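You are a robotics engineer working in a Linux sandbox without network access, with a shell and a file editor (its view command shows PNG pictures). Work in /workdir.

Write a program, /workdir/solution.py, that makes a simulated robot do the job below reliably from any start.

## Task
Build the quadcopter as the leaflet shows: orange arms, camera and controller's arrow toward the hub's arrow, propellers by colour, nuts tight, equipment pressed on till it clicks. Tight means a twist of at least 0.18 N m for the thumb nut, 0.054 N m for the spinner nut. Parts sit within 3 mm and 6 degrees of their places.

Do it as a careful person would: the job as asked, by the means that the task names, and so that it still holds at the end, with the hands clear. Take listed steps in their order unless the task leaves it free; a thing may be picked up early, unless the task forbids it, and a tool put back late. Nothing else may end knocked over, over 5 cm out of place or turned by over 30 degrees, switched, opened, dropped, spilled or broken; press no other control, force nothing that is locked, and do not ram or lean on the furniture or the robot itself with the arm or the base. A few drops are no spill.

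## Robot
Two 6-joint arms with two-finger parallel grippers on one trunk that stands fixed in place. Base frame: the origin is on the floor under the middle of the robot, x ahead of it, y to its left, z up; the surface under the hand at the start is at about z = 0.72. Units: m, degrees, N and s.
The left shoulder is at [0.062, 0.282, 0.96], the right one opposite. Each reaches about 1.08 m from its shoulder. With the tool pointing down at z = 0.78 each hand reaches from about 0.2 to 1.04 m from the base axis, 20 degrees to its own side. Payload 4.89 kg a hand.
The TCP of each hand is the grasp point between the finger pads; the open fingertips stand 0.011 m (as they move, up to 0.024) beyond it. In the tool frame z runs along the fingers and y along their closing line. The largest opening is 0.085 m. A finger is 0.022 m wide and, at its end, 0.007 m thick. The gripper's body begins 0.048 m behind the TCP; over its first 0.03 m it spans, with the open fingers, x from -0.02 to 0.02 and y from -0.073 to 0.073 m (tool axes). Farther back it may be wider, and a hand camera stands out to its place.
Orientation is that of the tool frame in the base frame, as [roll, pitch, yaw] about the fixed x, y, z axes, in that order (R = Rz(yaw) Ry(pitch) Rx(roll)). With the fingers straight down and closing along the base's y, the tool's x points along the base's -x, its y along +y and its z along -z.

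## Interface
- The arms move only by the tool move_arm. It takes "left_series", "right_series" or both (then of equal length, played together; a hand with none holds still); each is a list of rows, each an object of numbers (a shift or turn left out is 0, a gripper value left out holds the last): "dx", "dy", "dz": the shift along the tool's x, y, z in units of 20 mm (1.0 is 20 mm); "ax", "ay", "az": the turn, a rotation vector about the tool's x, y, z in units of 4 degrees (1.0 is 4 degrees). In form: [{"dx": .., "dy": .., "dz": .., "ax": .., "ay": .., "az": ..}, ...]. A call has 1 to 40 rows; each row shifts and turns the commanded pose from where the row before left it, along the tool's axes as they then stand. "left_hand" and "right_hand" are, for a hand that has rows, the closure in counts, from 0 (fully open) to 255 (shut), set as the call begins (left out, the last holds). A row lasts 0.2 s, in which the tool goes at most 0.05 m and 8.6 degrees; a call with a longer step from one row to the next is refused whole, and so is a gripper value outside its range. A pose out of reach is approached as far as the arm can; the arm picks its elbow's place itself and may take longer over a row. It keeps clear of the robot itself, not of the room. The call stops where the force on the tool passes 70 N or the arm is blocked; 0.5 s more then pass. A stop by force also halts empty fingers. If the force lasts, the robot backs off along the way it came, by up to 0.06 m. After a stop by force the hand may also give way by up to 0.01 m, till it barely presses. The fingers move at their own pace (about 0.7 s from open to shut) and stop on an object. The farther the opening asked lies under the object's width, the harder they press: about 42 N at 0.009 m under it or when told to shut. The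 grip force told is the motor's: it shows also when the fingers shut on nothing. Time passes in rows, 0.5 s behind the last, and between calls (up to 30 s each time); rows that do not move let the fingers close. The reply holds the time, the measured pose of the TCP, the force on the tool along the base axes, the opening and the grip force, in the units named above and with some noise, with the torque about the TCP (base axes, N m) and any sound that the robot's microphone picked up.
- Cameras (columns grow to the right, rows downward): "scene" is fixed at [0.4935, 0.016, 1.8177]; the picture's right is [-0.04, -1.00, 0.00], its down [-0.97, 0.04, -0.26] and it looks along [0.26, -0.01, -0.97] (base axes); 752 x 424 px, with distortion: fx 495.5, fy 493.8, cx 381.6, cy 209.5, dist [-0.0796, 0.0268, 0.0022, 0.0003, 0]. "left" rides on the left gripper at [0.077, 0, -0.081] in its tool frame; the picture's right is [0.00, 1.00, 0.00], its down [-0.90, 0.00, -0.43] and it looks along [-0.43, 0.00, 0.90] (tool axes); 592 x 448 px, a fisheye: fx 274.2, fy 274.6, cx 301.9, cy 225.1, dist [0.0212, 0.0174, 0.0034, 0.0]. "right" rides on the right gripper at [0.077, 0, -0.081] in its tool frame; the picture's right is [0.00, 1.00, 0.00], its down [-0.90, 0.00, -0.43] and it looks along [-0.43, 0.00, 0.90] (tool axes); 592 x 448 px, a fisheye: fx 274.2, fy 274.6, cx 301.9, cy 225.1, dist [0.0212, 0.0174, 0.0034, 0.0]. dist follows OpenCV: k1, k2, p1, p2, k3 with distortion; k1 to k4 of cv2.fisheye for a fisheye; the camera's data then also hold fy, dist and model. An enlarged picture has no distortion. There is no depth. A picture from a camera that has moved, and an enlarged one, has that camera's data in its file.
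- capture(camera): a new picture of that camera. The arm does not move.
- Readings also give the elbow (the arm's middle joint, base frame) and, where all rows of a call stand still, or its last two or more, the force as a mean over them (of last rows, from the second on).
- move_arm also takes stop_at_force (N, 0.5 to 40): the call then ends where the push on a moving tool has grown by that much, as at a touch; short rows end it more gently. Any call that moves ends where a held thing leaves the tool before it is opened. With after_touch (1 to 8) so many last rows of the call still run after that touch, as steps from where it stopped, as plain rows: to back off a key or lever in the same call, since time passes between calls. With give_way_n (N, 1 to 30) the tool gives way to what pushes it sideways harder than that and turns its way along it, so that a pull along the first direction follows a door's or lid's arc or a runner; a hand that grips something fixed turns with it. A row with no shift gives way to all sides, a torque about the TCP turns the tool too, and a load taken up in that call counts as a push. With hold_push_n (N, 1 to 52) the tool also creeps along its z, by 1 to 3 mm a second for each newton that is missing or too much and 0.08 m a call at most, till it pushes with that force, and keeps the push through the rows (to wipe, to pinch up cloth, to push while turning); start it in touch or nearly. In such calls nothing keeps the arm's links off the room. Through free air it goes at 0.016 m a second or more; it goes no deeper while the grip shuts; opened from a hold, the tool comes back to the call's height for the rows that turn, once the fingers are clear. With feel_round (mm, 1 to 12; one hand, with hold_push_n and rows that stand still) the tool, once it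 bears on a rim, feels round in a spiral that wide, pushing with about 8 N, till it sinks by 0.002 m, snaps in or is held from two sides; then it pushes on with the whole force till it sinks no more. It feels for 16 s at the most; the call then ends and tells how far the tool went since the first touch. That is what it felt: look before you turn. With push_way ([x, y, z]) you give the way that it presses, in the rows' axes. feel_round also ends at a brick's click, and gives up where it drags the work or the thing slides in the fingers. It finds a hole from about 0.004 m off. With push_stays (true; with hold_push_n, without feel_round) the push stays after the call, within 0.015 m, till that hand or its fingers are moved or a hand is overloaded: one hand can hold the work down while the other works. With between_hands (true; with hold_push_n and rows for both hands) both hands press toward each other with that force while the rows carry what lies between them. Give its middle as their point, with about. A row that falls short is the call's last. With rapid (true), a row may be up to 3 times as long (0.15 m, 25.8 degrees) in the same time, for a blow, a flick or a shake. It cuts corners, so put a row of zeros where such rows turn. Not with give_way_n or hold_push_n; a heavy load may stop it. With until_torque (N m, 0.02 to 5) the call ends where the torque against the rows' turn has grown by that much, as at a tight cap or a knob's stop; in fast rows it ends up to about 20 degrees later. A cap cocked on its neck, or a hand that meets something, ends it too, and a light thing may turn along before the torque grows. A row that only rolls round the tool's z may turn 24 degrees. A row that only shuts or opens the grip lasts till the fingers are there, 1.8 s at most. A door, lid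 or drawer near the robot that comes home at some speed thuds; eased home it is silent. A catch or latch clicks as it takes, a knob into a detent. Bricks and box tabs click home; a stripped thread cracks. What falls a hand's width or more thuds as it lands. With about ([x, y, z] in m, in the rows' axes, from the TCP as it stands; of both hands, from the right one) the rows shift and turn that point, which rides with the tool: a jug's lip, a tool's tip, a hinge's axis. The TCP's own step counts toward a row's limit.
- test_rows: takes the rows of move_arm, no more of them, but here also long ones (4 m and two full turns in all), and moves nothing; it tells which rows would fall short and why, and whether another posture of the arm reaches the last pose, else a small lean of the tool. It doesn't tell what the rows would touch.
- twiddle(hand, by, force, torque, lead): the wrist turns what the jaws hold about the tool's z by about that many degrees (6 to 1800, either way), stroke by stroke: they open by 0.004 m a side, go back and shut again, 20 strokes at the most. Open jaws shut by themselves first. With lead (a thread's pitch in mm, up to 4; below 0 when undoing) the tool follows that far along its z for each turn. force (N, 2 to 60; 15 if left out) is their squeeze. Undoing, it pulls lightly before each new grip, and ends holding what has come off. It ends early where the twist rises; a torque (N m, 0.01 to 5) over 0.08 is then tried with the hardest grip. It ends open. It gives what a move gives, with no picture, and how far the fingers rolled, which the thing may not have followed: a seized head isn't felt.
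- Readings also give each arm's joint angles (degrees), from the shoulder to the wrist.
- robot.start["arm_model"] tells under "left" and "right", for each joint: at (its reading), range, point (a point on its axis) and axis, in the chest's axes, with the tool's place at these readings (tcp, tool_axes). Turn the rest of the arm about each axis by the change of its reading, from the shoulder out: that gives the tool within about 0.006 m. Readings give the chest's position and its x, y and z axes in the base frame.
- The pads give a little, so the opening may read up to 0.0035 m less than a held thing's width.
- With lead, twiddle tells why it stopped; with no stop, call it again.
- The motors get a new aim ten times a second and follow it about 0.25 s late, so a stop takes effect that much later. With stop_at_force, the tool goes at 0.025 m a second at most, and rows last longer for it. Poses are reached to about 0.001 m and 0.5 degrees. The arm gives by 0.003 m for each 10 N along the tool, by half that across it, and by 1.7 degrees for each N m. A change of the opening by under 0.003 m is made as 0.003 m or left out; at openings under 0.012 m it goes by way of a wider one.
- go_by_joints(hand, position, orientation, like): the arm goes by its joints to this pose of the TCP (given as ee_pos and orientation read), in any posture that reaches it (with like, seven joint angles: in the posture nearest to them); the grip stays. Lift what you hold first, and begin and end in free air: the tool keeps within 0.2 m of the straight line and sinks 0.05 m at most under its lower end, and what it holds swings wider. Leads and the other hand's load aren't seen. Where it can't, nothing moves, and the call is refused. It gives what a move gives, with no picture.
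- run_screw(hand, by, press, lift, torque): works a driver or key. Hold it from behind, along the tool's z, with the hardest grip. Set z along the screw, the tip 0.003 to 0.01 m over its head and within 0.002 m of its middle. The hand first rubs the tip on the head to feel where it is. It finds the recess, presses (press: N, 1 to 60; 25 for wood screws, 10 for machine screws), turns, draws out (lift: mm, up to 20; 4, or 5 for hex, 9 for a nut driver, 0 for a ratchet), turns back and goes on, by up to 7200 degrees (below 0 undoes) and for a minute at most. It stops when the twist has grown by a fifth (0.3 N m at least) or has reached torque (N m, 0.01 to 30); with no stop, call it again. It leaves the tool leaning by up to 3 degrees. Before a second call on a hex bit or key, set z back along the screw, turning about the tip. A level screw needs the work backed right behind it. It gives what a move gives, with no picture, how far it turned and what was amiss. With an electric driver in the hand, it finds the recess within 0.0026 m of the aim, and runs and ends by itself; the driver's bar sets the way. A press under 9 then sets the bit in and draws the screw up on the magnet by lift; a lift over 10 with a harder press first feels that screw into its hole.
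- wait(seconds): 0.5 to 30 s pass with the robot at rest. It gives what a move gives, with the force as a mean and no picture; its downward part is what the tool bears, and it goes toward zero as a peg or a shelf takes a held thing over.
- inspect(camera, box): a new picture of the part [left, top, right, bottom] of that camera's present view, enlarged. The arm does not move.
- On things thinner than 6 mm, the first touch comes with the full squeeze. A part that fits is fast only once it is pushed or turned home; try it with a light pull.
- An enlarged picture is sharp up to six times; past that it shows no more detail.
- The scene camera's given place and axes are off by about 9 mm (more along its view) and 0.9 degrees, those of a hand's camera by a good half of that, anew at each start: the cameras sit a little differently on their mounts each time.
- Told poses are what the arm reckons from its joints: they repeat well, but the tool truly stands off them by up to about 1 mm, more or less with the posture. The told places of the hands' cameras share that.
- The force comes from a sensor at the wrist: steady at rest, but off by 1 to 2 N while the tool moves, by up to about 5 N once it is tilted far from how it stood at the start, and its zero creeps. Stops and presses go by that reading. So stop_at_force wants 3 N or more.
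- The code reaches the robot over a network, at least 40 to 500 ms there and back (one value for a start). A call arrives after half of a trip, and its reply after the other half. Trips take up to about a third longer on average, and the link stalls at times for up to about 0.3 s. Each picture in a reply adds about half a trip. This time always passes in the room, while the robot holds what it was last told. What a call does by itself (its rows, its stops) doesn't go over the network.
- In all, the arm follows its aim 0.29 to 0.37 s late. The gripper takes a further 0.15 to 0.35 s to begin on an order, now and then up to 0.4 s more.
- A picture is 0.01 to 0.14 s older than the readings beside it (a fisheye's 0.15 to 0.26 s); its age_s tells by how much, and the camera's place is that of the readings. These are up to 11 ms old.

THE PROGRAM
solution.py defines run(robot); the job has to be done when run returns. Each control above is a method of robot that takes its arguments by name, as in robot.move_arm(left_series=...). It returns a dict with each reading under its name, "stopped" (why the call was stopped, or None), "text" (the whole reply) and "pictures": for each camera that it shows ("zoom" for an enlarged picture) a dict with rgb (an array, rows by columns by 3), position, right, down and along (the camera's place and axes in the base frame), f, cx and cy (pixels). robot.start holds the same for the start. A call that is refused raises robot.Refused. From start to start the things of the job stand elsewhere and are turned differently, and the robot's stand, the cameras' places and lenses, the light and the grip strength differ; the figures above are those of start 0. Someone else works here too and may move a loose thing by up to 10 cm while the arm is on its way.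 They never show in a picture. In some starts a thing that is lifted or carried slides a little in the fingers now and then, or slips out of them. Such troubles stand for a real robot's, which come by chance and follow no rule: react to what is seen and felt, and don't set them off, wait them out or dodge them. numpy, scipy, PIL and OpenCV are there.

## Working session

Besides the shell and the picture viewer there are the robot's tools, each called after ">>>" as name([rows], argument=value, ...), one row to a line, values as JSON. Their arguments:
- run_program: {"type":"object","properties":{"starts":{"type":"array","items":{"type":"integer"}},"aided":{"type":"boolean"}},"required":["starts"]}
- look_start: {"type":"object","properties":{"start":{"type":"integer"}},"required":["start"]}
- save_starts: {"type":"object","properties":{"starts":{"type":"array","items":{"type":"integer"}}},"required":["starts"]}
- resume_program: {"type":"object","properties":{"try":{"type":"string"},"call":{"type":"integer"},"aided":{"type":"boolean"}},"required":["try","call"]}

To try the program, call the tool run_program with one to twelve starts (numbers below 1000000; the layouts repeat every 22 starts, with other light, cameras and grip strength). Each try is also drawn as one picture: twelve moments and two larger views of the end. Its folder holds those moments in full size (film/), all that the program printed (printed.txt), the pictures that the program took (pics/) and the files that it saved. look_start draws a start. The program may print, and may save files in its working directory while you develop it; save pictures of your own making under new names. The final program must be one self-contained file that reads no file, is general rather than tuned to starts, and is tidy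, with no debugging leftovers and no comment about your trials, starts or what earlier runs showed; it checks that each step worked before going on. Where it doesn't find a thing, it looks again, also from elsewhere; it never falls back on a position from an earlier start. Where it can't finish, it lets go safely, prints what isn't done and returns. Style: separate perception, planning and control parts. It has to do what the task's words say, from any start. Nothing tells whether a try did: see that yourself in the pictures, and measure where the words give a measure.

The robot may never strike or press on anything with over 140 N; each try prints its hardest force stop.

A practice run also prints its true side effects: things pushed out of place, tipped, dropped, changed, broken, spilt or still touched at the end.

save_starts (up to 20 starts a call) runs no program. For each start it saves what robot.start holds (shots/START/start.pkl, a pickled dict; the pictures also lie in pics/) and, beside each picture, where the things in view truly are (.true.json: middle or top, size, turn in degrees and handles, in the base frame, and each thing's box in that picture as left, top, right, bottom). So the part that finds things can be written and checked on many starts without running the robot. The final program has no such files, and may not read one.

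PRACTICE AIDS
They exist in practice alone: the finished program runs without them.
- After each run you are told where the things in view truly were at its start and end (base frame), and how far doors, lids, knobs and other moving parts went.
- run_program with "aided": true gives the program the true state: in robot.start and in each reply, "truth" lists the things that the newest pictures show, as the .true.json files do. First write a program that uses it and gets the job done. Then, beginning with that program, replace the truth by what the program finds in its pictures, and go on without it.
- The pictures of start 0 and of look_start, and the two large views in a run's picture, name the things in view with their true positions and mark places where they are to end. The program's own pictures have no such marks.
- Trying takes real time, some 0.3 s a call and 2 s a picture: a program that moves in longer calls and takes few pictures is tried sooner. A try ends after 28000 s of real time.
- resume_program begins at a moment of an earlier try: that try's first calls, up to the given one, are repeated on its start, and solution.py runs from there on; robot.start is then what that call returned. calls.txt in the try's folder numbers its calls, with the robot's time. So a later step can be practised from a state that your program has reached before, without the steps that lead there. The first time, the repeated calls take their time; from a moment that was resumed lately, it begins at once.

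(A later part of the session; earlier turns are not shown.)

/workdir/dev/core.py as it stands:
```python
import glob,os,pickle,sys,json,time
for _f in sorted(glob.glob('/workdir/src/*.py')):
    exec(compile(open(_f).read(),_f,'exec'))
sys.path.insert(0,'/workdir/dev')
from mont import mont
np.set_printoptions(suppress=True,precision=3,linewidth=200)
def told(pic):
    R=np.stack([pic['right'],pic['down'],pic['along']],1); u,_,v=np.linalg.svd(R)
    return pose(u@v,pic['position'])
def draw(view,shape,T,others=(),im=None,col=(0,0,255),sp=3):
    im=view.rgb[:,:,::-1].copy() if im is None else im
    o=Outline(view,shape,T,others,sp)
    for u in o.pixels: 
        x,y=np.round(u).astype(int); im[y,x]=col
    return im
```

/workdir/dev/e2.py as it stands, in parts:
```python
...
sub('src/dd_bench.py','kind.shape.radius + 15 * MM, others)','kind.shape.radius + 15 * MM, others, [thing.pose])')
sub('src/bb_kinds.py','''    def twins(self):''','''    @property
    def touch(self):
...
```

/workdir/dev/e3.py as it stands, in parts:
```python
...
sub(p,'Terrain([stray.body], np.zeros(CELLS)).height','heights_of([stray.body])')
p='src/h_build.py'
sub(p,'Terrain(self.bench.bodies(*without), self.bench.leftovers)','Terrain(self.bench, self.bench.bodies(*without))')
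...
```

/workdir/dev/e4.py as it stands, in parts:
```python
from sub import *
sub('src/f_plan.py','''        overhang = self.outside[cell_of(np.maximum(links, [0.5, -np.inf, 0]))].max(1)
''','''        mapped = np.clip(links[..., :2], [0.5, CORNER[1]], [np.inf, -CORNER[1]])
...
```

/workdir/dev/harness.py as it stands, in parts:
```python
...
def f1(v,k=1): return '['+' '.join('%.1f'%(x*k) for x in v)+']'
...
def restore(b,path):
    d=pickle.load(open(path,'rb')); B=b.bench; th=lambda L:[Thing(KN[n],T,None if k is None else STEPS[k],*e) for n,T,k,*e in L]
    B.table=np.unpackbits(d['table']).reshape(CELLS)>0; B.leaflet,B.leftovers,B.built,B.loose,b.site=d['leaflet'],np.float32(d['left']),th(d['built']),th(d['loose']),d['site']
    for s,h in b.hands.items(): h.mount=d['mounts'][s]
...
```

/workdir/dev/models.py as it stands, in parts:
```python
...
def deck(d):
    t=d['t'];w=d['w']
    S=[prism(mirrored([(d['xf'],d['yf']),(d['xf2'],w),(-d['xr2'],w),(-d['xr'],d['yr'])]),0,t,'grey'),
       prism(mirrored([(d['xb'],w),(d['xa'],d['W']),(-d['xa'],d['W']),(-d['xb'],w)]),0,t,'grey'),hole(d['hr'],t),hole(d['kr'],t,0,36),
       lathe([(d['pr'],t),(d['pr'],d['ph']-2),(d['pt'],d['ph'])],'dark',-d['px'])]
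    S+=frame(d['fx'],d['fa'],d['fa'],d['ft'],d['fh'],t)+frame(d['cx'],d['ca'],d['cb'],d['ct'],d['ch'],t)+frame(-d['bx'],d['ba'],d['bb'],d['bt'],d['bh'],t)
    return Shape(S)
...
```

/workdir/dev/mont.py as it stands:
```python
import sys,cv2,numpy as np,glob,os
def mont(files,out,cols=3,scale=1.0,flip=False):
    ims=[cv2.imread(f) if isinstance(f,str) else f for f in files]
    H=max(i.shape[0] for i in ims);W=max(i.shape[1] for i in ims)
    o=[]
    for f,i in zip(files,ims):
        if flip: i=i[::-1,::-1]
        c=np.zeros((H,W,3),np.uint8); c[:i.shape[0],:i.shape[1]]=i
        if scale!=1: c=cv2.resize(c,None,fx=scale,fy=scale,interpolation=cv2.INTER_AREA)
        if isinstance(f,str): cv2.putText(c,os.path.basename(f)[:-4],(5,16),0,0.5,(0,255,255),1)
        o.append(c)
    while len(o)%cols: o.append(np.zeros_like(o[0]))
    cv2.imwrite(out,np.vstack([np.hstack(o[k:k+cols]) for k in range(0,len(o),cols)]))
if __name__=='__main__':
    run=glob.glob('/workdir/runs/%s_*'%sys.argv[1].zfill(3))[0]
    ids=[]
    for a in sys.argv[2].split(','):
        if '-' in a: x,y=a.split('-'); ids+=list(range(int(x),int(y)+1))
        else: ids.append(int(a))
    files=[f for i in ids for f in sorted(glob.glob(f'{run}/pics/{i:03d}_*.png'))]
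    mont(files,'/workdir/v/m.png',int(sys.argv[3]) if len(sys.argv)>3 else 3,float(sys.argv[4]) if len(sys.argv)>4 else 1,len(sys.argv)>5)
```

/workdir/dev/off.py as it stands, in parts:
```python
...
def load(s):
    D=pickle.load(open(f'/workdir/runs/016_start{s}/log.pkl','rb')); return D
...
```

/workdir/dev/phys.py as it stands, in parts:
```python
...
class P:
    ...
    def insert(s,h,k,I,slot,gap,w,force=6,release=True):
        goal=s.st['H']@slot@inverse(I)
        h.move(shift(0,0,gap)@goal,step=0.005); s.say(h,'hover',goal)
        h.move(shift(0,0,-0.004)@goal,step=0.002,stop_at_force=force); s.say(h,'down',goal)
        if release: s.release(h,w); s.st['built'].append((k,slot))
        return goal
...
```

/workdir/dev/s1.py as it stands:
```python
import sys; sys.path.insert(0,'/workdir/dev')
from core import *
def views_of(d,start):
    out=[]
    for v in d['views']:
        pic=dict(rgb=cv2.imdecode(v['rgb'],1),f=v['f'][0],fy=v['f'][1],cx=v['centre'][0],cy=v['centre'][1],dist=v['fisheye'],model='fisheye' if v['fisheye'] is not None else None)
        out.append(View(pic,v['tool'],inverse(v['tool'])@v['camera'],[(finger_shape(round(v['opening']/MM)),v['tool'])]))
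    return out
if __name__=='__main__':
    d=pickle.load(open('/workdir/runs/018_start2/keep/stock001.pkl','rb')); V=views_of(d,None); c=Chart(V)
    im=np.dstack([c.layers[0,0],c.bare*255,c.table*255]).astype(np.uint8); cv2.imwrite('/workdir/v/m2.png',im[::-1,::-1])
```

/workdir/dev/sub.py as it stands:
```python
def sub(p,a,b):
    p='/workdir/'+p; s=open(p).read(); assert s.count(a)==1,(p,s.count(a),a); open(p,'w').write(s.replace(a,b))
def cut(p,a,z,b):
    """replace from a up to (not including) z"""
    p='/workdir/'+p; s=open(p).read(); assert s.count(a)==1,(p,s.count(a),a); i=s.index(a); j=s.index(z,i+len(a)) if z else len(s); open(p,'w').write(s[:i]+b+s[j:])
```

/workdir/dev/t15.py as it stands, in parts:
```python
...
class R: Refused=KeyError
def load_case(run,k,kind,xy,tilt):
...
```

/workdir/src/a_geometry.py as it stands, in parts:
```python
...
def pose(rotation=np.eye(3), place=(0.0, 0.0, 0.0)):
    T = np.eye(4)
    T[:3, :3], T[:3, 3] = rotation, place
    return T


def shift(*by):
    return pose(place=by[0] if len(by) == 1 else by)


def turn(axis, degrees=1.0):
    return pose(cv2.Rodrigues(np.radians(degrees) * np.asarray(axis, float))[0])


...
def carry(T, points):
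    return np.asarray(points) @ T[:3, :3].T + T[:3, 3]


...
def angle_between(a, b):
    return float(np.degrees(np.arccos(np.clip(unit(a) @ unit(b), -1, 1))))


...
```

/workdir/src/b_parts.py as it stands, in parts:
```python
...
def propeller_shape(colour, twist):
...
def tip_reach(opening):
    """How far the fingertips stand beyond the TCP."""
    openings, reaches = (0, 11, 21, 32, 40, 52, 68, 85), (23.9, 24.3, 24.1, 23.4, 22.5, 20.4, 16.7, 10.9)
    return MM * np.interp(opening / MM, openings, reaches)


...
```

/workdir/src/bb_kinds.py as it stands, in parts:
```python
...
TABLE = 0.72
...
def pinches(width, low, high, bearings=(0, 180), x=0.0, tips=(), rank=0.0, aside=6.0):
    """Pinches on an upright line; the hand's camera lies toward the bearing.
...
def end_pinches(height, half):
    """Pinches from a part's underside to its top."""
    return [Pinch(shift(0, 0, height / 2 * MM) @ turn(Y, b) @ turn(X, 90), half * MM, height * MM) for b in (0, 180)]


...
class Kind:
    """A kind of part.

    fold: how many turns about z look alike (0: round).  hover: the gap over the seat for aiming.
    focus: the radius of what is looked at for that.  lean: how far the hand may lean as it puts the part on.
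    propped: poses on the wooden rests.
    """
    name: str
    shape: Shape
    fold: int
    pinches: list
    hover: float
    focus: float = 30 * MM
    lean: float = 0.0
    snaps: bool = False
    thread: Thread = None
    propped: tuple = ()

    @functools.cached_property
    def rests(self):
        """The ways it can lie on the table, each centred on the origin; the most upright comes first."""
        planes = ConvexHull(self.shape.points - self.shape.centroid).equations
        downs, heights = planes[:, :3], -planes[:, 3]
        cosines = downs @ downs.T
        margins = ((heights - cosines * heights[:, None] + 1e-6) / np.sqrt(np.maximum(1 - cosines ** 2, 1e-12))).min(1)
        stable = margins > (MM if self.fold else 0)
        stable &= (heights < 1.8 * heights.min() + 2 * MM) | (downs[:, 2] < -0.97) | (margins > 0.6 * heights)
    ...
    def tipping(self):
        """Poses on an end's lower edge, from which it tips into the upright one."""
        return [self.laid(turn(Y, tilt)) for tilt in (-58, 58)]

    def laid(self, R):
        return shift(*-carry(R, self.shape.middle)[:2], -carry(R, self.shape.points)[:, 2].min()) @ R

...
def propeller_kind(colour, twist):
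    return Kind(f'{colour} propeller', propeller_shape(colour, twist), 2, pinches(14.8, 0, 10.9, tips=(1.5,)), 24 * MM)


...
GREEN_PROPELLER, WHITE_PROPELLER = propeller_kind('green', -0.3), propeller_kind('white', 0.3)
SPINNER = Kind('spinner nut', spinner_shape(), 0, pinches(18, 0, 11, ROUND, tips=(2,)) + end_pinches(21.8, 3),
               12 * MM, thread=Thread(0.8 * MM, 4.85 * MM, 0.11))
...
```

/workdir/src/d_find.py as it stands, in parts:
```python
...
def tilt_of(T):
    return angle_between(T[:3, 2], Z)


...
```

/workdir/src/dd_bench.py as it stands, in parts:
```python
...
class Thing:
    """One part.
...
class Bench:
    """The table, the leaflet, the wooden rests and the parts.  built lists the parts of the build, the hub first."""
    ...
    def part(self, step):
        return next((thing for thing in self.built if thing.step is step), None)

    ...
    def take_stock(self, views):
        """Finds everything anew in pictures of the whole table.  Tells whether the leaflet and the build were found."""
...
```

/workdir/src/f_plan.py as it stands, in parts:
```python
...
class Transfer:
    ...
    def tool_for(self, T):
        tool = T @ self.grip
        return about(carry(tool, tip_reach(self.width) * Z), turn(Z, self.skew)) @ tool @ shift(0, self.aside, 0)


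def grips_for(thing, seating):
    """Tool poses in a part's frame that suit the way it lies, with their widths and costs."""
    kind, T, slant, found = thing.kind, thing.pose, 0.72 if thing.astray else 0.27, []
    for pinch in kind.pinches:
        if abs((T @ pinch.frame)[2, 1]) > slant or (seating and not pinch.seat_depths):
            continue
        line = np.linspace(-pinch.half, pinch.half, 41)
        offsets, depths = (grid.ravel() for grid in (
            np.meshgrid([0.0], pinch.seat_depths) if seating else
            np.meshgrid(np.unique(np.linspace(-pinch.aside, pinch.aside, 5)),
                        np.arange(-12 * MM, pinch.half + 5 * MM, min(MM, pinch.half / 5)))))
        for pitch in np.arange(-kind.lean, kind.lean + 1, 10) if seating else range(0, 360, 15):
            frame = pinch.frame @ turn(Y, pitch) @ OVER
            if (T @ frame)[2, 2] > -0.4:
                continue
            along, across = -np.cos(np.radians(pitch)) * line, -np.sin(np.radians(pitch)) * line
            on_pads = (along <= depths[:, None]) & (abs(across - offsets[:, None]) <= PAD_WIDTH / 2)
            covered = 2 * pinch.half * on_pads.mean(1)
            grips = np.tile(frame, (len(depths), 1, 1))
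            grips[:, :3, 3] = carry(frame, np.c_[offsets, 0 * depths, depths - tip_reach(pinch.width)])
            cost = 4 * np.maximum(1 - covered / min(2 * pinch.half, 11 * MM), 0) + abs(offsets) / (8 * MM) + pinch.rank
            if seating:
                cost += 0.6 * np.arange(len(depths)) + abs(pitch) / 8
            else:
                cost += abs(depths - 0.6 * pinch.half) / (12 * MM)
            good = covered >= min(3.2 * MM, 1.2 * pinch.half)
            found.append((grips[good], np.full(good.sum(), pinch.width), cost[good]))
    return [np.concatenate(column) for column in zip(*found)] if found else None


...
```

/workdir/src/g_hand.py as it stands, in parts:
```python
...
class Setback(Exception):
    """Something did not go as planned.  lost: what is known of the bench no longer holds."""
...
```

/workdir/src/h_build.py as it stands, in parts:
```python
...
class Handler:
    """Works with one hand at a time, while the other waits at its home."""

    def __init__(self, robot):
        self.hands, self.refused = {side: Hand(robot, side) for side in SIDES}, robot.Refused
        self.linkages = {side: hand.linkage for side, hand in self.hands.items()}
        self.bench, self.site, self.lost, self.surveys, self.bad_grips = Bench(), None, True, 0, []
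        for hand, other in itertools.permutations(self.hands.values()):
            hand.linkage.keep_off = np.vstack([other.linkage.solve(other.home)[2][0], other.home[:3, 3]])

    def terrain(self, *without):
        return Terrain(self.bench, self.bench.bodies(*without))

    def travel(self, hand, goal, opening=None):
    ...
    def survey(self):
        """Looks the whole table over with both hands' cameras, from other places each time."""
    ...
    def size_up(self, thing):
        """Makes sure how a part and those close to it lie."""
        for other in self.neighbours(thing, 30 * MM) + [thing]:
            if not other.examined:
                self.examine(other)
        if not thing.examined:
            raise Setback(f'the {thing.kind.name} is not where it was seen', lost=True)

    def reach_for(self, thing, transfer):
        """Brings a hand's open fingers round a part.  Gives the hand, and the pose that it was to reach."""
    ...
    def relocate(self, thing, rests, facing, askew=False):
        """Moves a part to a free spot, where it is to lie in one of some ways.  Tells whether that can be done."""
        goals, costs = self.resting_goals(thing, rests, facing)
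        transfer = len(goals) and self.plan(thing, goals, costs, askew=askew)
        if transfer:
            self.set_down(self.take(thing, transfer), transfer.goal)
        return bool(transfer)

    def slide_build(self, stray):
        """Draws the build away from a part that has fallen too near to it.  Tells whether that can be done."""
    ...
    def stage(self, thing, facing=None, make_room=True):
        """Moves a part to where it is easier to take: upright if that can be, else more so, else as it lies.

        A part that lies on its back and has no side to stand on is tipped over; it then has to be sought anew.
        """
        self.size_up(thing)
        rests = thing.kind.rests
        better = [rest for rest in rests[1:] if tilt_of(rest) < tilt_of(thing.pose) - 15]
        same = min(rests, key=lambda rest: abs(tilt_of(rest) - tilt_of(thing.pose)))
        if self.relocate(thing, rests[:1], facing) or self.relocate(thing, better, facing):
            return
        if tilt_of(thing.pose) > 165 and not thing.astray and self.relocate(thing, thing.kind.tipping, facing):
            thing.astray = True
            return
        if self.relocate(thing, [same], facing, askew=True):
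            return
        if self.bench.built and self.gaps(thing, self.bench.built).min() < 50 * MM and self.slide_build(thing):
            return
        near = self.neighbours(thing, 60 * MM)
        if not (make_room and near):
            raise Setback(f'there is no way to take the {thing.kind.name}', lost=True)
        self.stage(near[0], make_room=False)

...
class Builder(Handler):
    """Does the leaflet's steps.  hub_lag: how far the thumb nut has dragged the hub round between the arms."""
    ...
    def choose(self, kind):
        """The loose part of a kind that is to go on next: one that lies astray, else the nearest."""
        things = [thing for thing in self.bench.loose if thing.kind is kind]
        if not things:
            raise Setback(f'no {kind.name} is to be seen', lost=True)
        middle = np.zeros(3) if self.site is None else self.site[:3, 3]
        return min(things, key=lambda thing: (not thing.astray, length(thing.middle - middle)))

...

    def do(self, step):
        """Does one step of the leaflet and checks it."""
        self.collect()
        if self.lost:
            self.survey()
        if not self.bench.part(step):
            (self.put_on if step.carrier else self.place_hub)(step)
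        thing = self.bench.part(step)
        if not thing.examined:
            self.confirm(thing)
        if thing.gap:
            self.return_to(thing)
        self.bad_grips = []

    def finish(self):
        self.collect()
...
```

View /workdir/v/m.png

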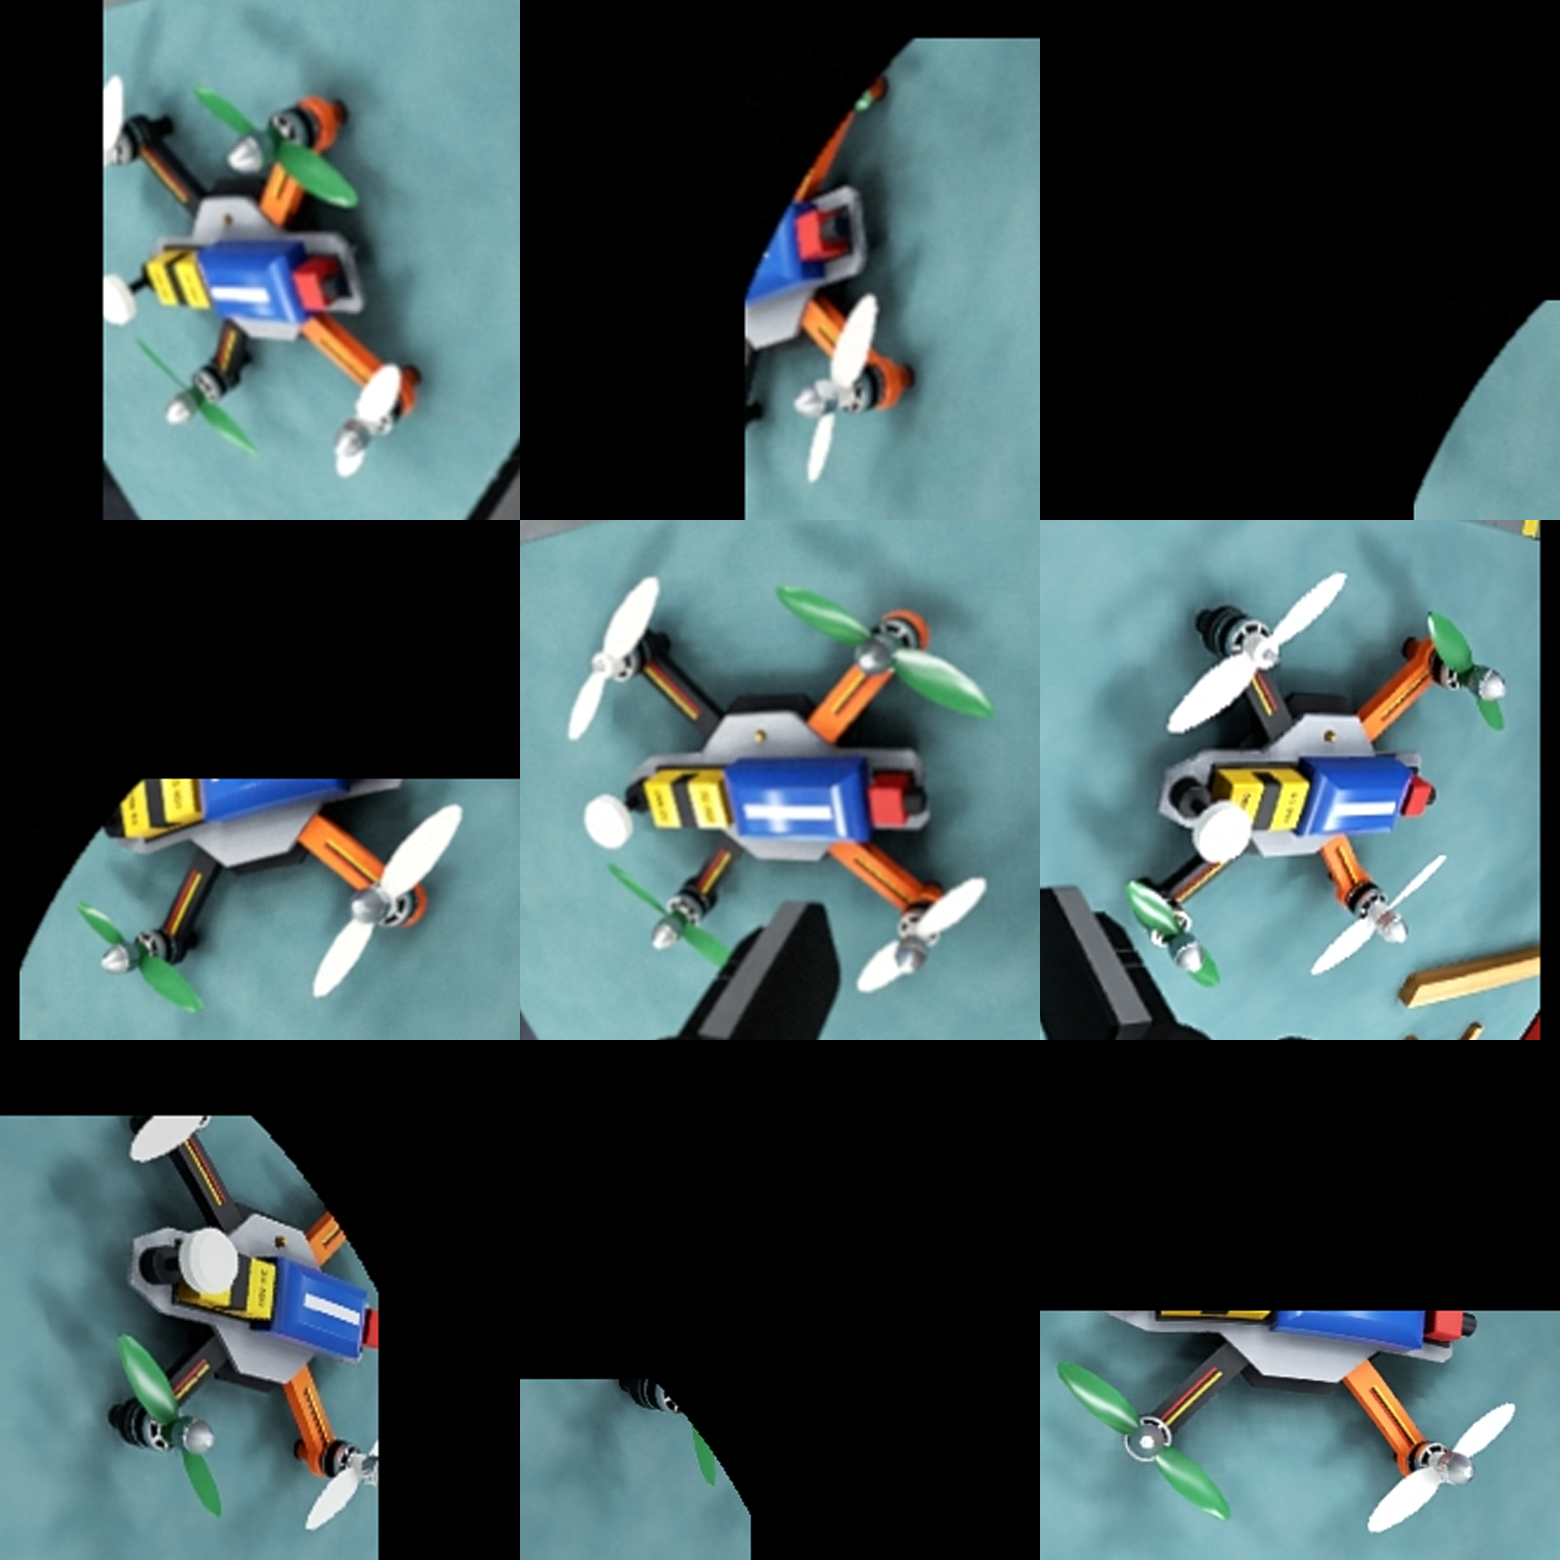

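```bash
cd /workdir/dev; python3 - <<'E'
from s1 import *
d=pickle.load(open(sorted(glob.glob('/workdir/runs/028_start71/keep/stock*'))[-1],'rb'))
V=views_of(d,None)
ims=[cv2.resize(v.rgb[:,:,::-1].copy(),None,fx=640/v.rgb.shape[1],fy=640/v.rgb.shape[1],interpolation=cv2.INTER_AREA) for v in V]
ims=[ims[i] for i in (0,1,2,3,4,5,6,7,8)]
cv2.imwrite('/workdir/v/m.png',np.vstack([np.hstack(ims[i:i+3]) for i in (0,3,6)]))
E
grep -n "heard" /workdir/runs/028_start71/log.txt | tail -5
```

```text
148: 319  991     move_arm ['heard: snap']
192: 431 1272     move_arm ['heard: snap']
250: 587 1694     move_arm ['heard: snap']
293: 699 2014     move_arm ['heard: snap']
323: 770 2191     move_arm ['heard: snap']
```

View /workdir/v/m.png

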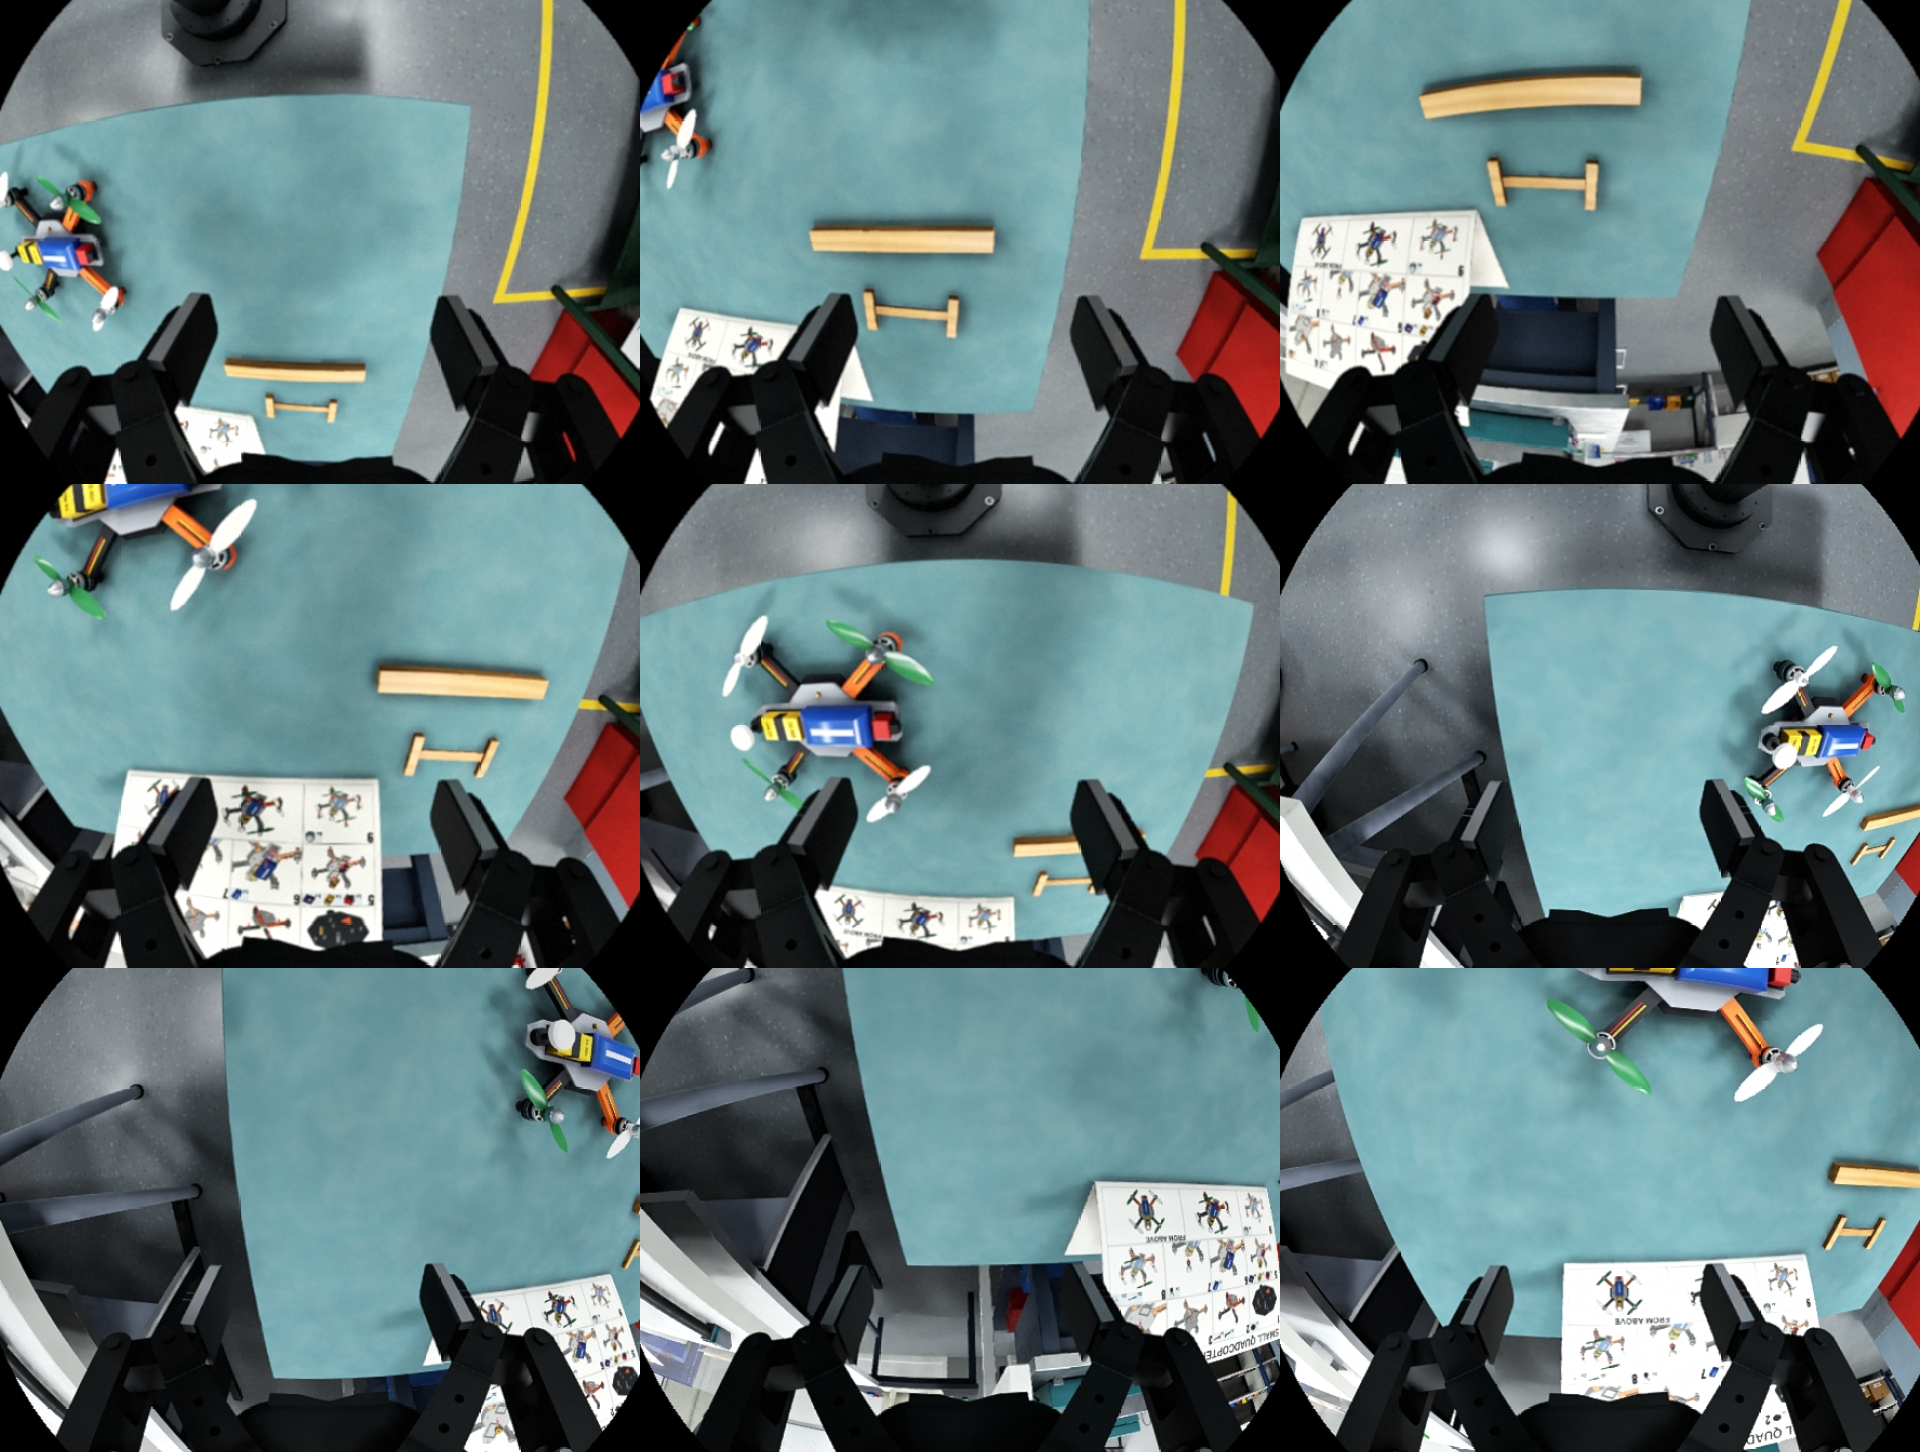

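```bash
cd /workdir; grep -n "white prop" runs/028_start76/log.txt | tail -14 | cut -c1-170; cat dev/t14.py; cat dev/t16.py; cd dev; python3 - <<'E'
from core import *
for r in WHITE_PROPELLER.rests: print(round(tilt_of(r)), r[2,:3])
E
```

```text
327: 820 1986    identify white propeller #193 q0.36 at [624.5 -23.6 727.0] moved [-0.3 0.9 0.0] tr [-0.4 -1.0 -0.2] y-0 t71/74 cpu1
328: 820 1986 SETBACK there is no way to take the white propeller True
329: 820 1986 STEP 15 white propeller cpu 249
333: 849 2038    identify white propeller #197 q0.37 at [624.4 -23.5 727.0] moved [-0.5 1.0 0.0] tr [-0.5 -0.9 -0.2] y-0 t71/74 cpu1
334: 849 2038 SETBACK there is no way to take the white propeller True
335: 849 2038 STEP 15 white propeller cpu 257
339: 878 2093    identify white propeller #201 q0.37 at [624.6 -23.5 727.0] moved [0.0 1.1 0.0] tr [-0.3 -0.9 -0.2] y0 t71/74 cpu1
340: 878 2093 SETBACK there is no way to take the white propeller True
341: 878 2093 STEP 15 white propeller cpu 267
345: 907 2148    identify white propeller #205 q0.37 at [624.6 -23.6 727.0] moved [-0.3 0.9 0.1] tr [-0.3 -1.0 -0.2] y-0 t71/74 cpu1
346: 907 2148 SETBACK there is no way to take the white propeller True
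347: 907 2148 STEP 15 white propeller cpu 277
351: 936 2201    identify white propeller #209 q0.36 at [624.4 -23.4 727.0] moved [-0.3 1.1 0.1] tr [-0.5 -0.9 -0.2] y-0 t71/74 cpu1
352: 936 2201 SETBACK there is no way to take the white propeller True
"""redo identifications of a kind"""
from s1 import *
KN={s.kind.name:s.kind for s in STEPS}
n=0
for f in sorted(glob.glob('/workdir/runs/02[1234]_start*/keep/id*.pkl')):
    d=pickle.load(open(f,'rb'))
    if d['kind']!=sys.argv[1]: continue
    k=KN[d['kind']]; V=views_of(d,None); P,q=identify(V,k,d['T'],[(KN[a].shape,T) for a,T in d['others']]); n+=1
    old=likeness(V,k.shape,d['P'],[(KN[a].shape,T) for a,T in d['others']])
    if angle_between(P[:3,2],d['P'][:3,2])>8 or length(P[:3,3]-d['P'][:3,3])>.0015: print(f[14:],'t%.0f %.2f -> t%.0f %.2f'%(tilt_of(d['P']),old.mean(),tilt_of(P),q.mean()),flush=True)
print(n)
from t15 import *
from s1 import views_of
import core
for c in CASES:
    b,t=load_case(*c); B=b.bench; P=t.pose
    f=sorted(glob.glob(f'/workdir/runs/{c[0]}/keep/stock*.pkl'))[-3]; d=pickle.load(open(f,'rb'))
    B.take_stock(views_of(d,None)); t=b.choose(c[2]); t.pose=P; t.examined=True; t.astray=False
    class Stop(Exception): pass
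    def rf(handle,transfer):
        fr=sys._getframe(1); print(c[0],'handle',handle.kind.name,transfer.side,'by',fr.f_locals['by']); raise Stop
    b.reach_for=rf
    try: print(c[0],b.slide_build(t))
    except Stop: pass
0 [0. 0. 1.]
71 [0.03  0.945 0.326]
112 [-0.034  0.929 -0.369]
180 [-0.  0. -1.]
```

```bash
cd /workdir; cat src/g_hand.py; cat dev/t4.py
```

```text
# ======================================================================================
# Control: one hand with its camera
# ======================================================================================

HIGH = TABLE + 0.16
BRISK, GENTLE = 45 * MM, 15 * MM


class Setback(Exception):
    """Something did not go as planned.  lost: what is known of the bench no longer holds."""

    def __init__(self, what, lost=False):
        super().__init__(what)
        self.lost = lost


@dataclasses.dataclass
class Hold:
    """A held thing, its pose in the tool frame, and its width between the pads."""
    thing: Thing
    pose: np.ndarray
    width: float


class Hand:
    def __init__(self, robot, side):
        self.robot, self.side, self.linkage = robot, side, Linkage(robot.start, side)
        self.home = shift(0.45, 0.42 if side == 'left' else -0.42, 1.0) @ DOWN
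        self.lens = View(robot.start['pictures'][side], np.eye(4), np.eye(4))
        self.mount, self.hold = CAMERA_MOUNT, None
        self.read(robot.start)

    def read(self, reply):
        def value(name):
            return np.array(reply[f'{self.side}_{name}'], float)

        self.pose = pose(Rotation.from_euler('xyz', value('orientation'), degrees=True).as_matrix(), value('ee_pos'))
        self.force, self.joints = value('ft_force'), np.delete(value('joint angles'), 2)
        self.opening, self.stopped, self.text = float(value('width')), reply['stopped'], reply['text']

    def told(self, name):
        """What the last reply's text says under a name."""
        return ' '.join(line.partition(':')[2] for line in self.text.splitlines() if line.startswith(name))

    def play(self, rows, opening=None, **options):
        if opening is not None and not self.hold:
            options[f'{self.side}_hand'] = int(np.clip(round(255 * (1 - opening / WIDEST)), 0, 255))
        for k in range(0, len(rows), 40):
            self.read(self.robot.move_arm(**{f'{self.side}_series': rows[k:k + 40]}, **options))
            if self.hold and self.opening < 0.45 * self.hold.width:
                name, self.hold = self.hold.thing.kind.name, None
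                raise Setback(f'the {name} slipped out of the fingers', lost=True)
            if self.stopped:
                break

    def rows(self, goals, step):
        """Rows that lead in straight legs from the present pose through the goals."""
        rows, at = [], self.pose
        for goal in goals:
            gap = inverse(at) @ goal
            count = int(np.ceil(max(length(gap[:3, 3]) / step, length(rotation_vector(gap)) / 8, 1e-6)))
            poses = [between(at, goal, k / count) for k in range(count + 1)]
            for A, B in zip(poses, poses[1:]):
                values = np.r_[(inverse(A) @ B)[:3, 3] / 0.02, rotation_vector(inverse(A) @ B) / 4]
                rows.append(dict(zip(('dx', 'dy', 'dz', 'ax', 'ay', 'az'), map(float, values))))
            at = goal
        return rows + [{}] * 2

    def is_at(self, goal):
        return is_near(self.pose, goal, 4 * MM, 3)

    def move(self, *goals, step=BRISK, opening=None):
        self.play(self.rows(goals, step), opening)
        if not self.stopped and not self.is_at(goals[-1]) and is_near(self.pose, goals[-1], 15 * MM, 30):
            self.play(self.rows(goals[-1:], 5 * MM))
        if self.stopped or not self.is_at(goals[-1]):
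            raise Setback(f'the {self.side} hand did not get where it should', lost=bool(self.stopped))

    def follow(self, path, opening=None):
        """Runs along a path of close poses: in long rows where it is straight, in short ones at its ends.

        A round part is carried gently: if it slipped out at speed, it would roll off the table.
        """
        kept, step = [self.pose], GENTLE if self.hold and not self.hold.thing.kind.fold else BRISK
        for k, (T, following) in enumerate(zip(path, path[1:])):
            gap = inverse(kept[-1]) @ following
            bend = angle_between(T[:3, 3] - kept[-1][:3, 3], following[:3, 3] - T[:3, 3])
            too_long = length(gap[:3, 3]) > BRISK or length(rotation_vector(gap)) > 8
            if not 1 < k < len(path) - 4 or bend > 10 or too_long:
                kept.append(T)
        self.move(*kept[1:], path[-1], step=step, opening=opening)

    def feel(self, goal, step=2 * MM, force=5):
        """Moves toward a pose until it touches something.  Gives how far short of it the hand stopped."""
        self.play(self.rows([goal], step), stop_at_force=force)
        return length(self.pose[:3, 3] - goal[:3, 3])

    def lower(self, goal):
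        """Goes down onto a pose and a little beyond, until it touches.  Gives the height over the pose."""
        self.feel(shift(0, 0, -4 * MM) @ goal)
        return self.pose[2, 3] - goal[2, 3]

    def press(self, limit):
        """Pushes along the fingers till a click is heard or a force is reached, then eases off.  Tells of the click."""
        start, rest, pushed, clicked = self.pose, self.force, 0.0, False
        while not clicked and (rest - self.force) @ start[:3, 2] < limit and pushed < (limit / 2 + 3) * MM:
            self.play([dict(dz=MM / 0.02), {}, {}])
            pushed += MM
            clicked = any(sound in self.told('heard') for sound in ('snap', 'click'))
        self.play([dict(dz=((inverse(start) @ self.pose)[2, 3] - pushed) / 0.02), {}])
        return clicked

    def twiddle(self, turns, thread):
        """Turns what is between the jaws by some turns, or until it is tight.  Gives how many it has made."""
        self.read(self.robot.twiddle(hand=self.side, by=360 * turns, force=15, torque=thread.torque,
                                     lead=float(np.sign(turns) * thread.pitch / MM)))
        return abs(float(self.told('fingers rolled') or 0)) / 360

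    def set_fingers(self, opening):
        self.play([{}] * 4, opening)

    def release(self):
        width, self.hold = self.hold.width, None
        self.set_fingers(width + RELEASE_OPENING)

    def back_off(self):
        self.move(backed(self.pose, 20 * MM), backed(self.pose, LOOK_BACK), step=GENTLE)

    def retreat(self):
        """Goes up and clear of the bench, without relying on what is known of it."""
        if self.pose[2, 3] < HIGH - 5 * MM:
            self.set_fingers(self.opening + RELEASE_OPENING)
            out = self.pose if self.hold else backed(self.pose, 25 * MM)
            self.play(self.rows([out, shift(0, 0, HIGH - out[2, 3]) @ out], GENTLE))

    @property
    def body(self):
        return finger_shape(round(self.opening / MM)), self.pose

    def view(self, reply):
        return View(next(iter(reply['pictures'].values())), self.pose, self.mount, [self.body])

    def look_round(self):
        return self.view(self.robot.capture(camera=self.side))

    def look_at(self, centres, radius):
        """An enlarged picture that holds balls of a radius round some points."""
        centres = carry(inverse(self.pose @ self.mount), np.reshape(centres, (-1, 3)))
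        pixels = self.lens.project(np.vstack([centres + radius * way for way in (X, -X, Y, -Y)]))
        middle = np.clip((pixels.min(0) + pixels.max(0)) / 2, 60, self.lens.size - 60)
        half = np.clip(np.ptp(pixels, axis=0).max() / 2, 30, 190)
        box = np.r_[np.maximum(middle - half, 0), np.minimum(middle + half, self.lens.size)]
        return self.view(self.robot.inspect(camera=self.side, box=[int(edge) for edge in box]))
"""offline control-flow test: fake robot, perception stubbed"""
import core
from off import *
F=pickle.load(open('/workdir/dev/found16.pkl','rb')); KN={s.kind.name:s.kind for s in STEPS}
def ev(T): return '(%.2f %.2f t%.0f)'%(T[0,3],T[1,3],tilt_of(T))
class Fake:
    class Refused(Exception): pass
    def __init__(s,start): s.start=start; s.d={k:v for k,v in start.items() if k!='pictures'}; s.t=0; s.turned=0; s.w=0
    def rep(s,text='',stopped=None): return dict(s.d,text=text,stopped=stopped)
    def move_arm(s,**k):
        for side in SIDES:
            rows=k.get(side+'_series')
            if not rows: continue
            assert len(rows)<=40; h=s.b.hands[side]; T=h.pose
            for r in rows:
                v=np.array([r.get(n,0) for n in ('dx','dy','dz','ax','ay','az')]); assert length(v[:3])*.02<=.05 and length(v[3:])*4<=8.6
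                T=T@pose(Rotation.from_rotvec(v[3:]*4,degrees=True).as_matrix(),v[:3]*.02); s.t+=.2
            s.t+=.8; s.d[side+'_ee_pos']=T[:3,3]; s.d[side+'_orientation']=Rotation.from_matrix(T[:3,:3]).as_euler('xyz',degrees=True); s.d[side+'_joint angles']=np.insert(h.linkage.solve(T)[0][0],2,0)
            if side+'_hand' in k: s.d[side+'_width']=WIDEST*(1-k[side+'_hand']/255) if k[side+'_hand']<255 else s.w
        return s.rep('heard: snap')
    def twiddle(s,**k):
        s.turned+=k['by']; s.t+=50; s.d[k['hand']+'_width']=s.nw+0.008
        if s.turned>2100: s.turned=0; return s.rep('fingers rolled: 700','rose to the torque asked for')
        return s.rep('fingers rolled: 720')
core.track=lambda v,s,T,*a,**k:(T,.6); core.track_held=lambda v,s,T,*a:(T,.6); core.hunt=lambda v,s,T,*a:(T,.6)
Hand.look_at=lambda *a:None
def study(B,views,thing):
    if thing.kind is DECK and thing.pose[2,3]>0.7205: thing.pose=shift(*thing.pose[:2,3],0.732 if thing.pose[0,3]<1.065 else 0.724)@turn(Z,bearing(thing.pose[:3,0]))
    thing.pose=shift(0,0,max(TABLE-carry(thing.pose,thing.kind.shape.points)[:,2].min(),0))@thing.pose; B.learn(thing,thing.pose,False)
Bench.study=study
ps=core.plan_steadying
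def ps2(*a):
    p=ps(*a)
    if p is None and sys._getframe(1).f_code.co_name=='deck_held': print('   NO HELPER')
    return p
core.plan_steadying=ps2
class Mock(Builder):
    def survey(s): raise SystemExit
    def take(s,thing,tr):
        s.r.w=s.r.nw=tr.width; tool=tr.tool_for(thing.pose); s.cur='%s%s %s l%.0f%s'%(thing.kind.name,ev(thing.pose),tr.side[0],angle_between(tool[:3,2],-Z),' skew%d'%tr.skew if tr.skew else '')+(' tight' if tr.opening<tr.width+0.009 else ''); s.n+=1
        if V and (tr.skew or 'tight' in s.cur or tr.goal[2,3]<.74): print('  ',s.cur,'->',ev(tr.goal))
        return super().take(thing,tr)
V='-v' in sys.argv
if __name__=='__main__':
  for st in [int(a) for a in sys.argv[1:] if a!='-v']:
    D=load(st); r=Fake(D['start']); b=r.b=Mock(r); b.r=r; b.n=0; f=F[st]; b.lost=False
    B=b.bench
    for h in b.hands.values(): b.park(h)
    B.table,B.leaflet,B.leftovers=f['table'],f['leaflet'],f['left']; B.loose=[Thing(KN[n],T) for n,T in f['things']]; t0=time.time()
    try:
        for step in STEPS:
            if not b.persist(functools.partial(b.do,step),'  step %d'%step.number,3): break
        b.persist(b.finish,'fin',2)
    except SystemExit: pass
    print(st,'site',b.site[:2,3],round(bearing(b.site[:3,0])),'built',len(B.built),'takes',b.n,'cpu %.0f sim %.0f'%(time.time()-t0,r.t),flush=True)
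```

```bash
cd /workdir; python3 - <<'E'
import sys; sys.path.insert(0,'dev')
from sub import sub
k='src/bb_kinds.py'
sub(k,"""    propped: poses on the wooden rests.
""","""    propped: poses on the wooden rests.  flat: once it stands on its edge, only its faces can be pinched.
""")
sub(k,"""    propped: tuple = ()
""","""    propped: tuple = ()
    flat: bool = False
""")
sub(k,'''        """Poses on an end's lower edge, from which it tips into the upright one."""
        return [self.laid(turn(Y, tilt)) for tilt in (-58, 58)]''','''        """Poses on a lower edge, from which it tips into the upright one."""
        return [self.laid(turn(X, 42 * way) if self.flat else turn(Y, 58 * way)) for way in (-1, 1)]''')
sub(k,"""    return Kind(f'{colour} propeller', propeller_shape(colour, twist), 2, pinches(14.8, 0, 10.9, tips=(1.5,)), 24 * MM)
""","""    holds = pinches(14.8, 0, 10.9, tips=(1.5,)) + end_pinches(10.9, 7.4)
    return Kind(f'{colour} propeller', propeller_shape(colour, twist), 2, holds, 24 * MM, flat=True)
""")
sub('src/f_plan.py',"""    kind, T, slant, found = thing.kind, thing.pose, 0.72 if thing.astray else 0.27, []
""","""    kind, T, slant, found = thing.kind, thing.pose, 0.72 if thing.astray or thing.kind.flat else 0.27, []
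""")
h='src/h_build.py'
sub(h,"""        A part that lies on its back and has no side to stand on is tipped over; it then has to be sought anew.
""","""        A part on its back or its edge that cannot be stood up is tipped over; it then has to be sought anew.
""")
sub(h,"""        if tilt_of(thing.pose) > 165 and not thing.astray and self.relocate(thing, thing.kind.tipping, facing):
""","""        overturned = tilt_of(thing.pose) > (60 if thing.kind.flat else 165) and not thing.astray
        if overturned and self.relocate(thing, thing.kind.tipping, facing):
""")
sub(h,'''    """Works with one hand at a time, while the other waits at its home."""
''','''    """Works with one hand at a time, while the other waits at its home.

    lost: the bench has to be looked over anew.  misses: how often a part was sought in vain in the present step.
    """
''')
sub(h,"""        self.bench, self.site, self.lost, self.surveys, self.bad_grips = Bench(), None, True, 0, []
""","""        self.bench, self.site, self.lost, self.surveys, self.misses, self.bad_grips = Bench(), None, True, 0, 0, []
""")
sub(h,"""        if not thing.examined:
            raise Setback(f'the {thing.kind.name} is not where it was seen', lost=True)
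""","""        if not thing.examined:
            self.misses += 1
            raise Setback(f'the {thing.kind.name} is not where it was seen', lost=True)
""")
sub(h,"""        if not things:
            raise""","""        if not things:
            self.misses += 1
            raise""")
sub(h,"""        if self.lost:
            self.survey()
        if not self.bench.part(step):
""","""        if self.lost:
            self.survey()
        if self.misses > 3 and step.number > 3:
            self.look_under_build(step.kind)
        if not self.bench.part(step):
""")
sub(h,"""        self.bad_grips = []

    def finish""","""        self.misses, self.bad_grips = 0, []

    def finish""")
sub(h,'''    def do(self, step):
''','''    def look_under_build(self, kind):
        """Draws the build aside and looks again, since a part that is nowhere to be seen may lie under the deck."""
        self.misses, self.bench.mistaken = 0, []
        if self.slide_build(Thing(kind, self.bench.built[0].pose)):
            self.survey()

    def do(self, step):
''')
E
python3 dev/lint.py | grep -v "unused local"
cd dev; cat > t20.py <<'E'
from t15 import *
from s1 import views_of
def load_run(run,k):
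    r=R(); r.start=pickle.load(open(f'/workdir/runs/{run}/keep/start.pkl','rb'))
    b=Builder(r); restore(b,f'/workdir/runs/{run}/keep/state{k:02d}.pkl')
    f=sorted(glob.glob(f'/workdir/runs/{run}/keep/stock*.pkl'))[-2]; b.bench.take_stock(views_of(pickle.load(open(f,'rb')),None)); return b
class Stop(Exception): pass
b,t=load_case('028_start76',14,WHITE_PROPELLER,[.6245,-.0235],0)
def take(thing,tr):
    tool=tr.tool_for(thing.pose); print('TAKE',tr.side,f1(carry(tr.grip,tip_reach(tr.width)*Z),1000),'lean %.0f/%.0f'%(angle_between(tool[:3,2],-Z),angle_between((tr.goal@tr.grip)[:3,2],-Z)),'to',f1(tr.goal[:3,3],1000),'t%.0f'%tilt_of(tr.goal),'low %.1f'%(1000*(carry(tr.goal,thing.kind.shape.points)[:,2].min()-TABLE))); raise Stop
b.take=take; b.size_up=lambda t:None
for P in [t.pose]+[shift(.75,y,TABLE)@turn(Z,yaw)@r for r in WHITE_PROPELLER.rests[1:3] for y,yaw in ((.2,0),(-.3,70))]:
    t.pose=P; t0=time.time()
    try: b.stage(t,0)
    except (Stop,Setback) as e: print(' ',round(tilt_of(P)),e,'%.0fs'%(time.time()-t0))
b=load_run('028_start71',18)
def rf(handle,transfer):
    fr=sys._getframe(1); print('handle',handle.kind.name,transfer.side,'by',fr.f_locals['by'],'front',b.bench.built[0].pose[:3,0]); raise Stop
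b.reach_for=rf
try: print(b.look_under_build(SPINNER))
except Stop: pass
E
python3 t20.py; rm -rf keep dump log.txt
```

```text
unused globals ['colour', 'run']
unused members []
foreign attrs Refused T accumulate all any append argmax argmin as_matrix as_rotvec astype at capture choice copy default_rng det equations get inspect inv items join max mean min move_arm neighbors norm outer partition permutation query ravel remove repeat reshape round simplices sort splitlines start startswith sum transpose uniform values x
2724 lines; over 120: 0 max 120
TAKE left [-0.0 -0.0 5.5] lean 19/19 to [707.6 -205.4 727.0] t71 low 0.0
  71  5s
TAKE left [-6.0 -0.0 5.4] lean 19/19 to [607.3 235.6 727.0] t71 low 0.0
  71  1s
TAKE right [-0.0 -0.0 5.5] lean 19/19 to [707.6 -205.4 727.0] t71 low 0.0
  71  3s
TAKE right [0.0 4.0 5.5] lean 22/19 to [707.6 -205.4 727.0] t71 low 0.0
  112  2s
TAKE right [0.0 1.0 5.5] lean 22/19 to [707.6 -205.4 727.0] t71 low 0.0
  112  1s
None
```

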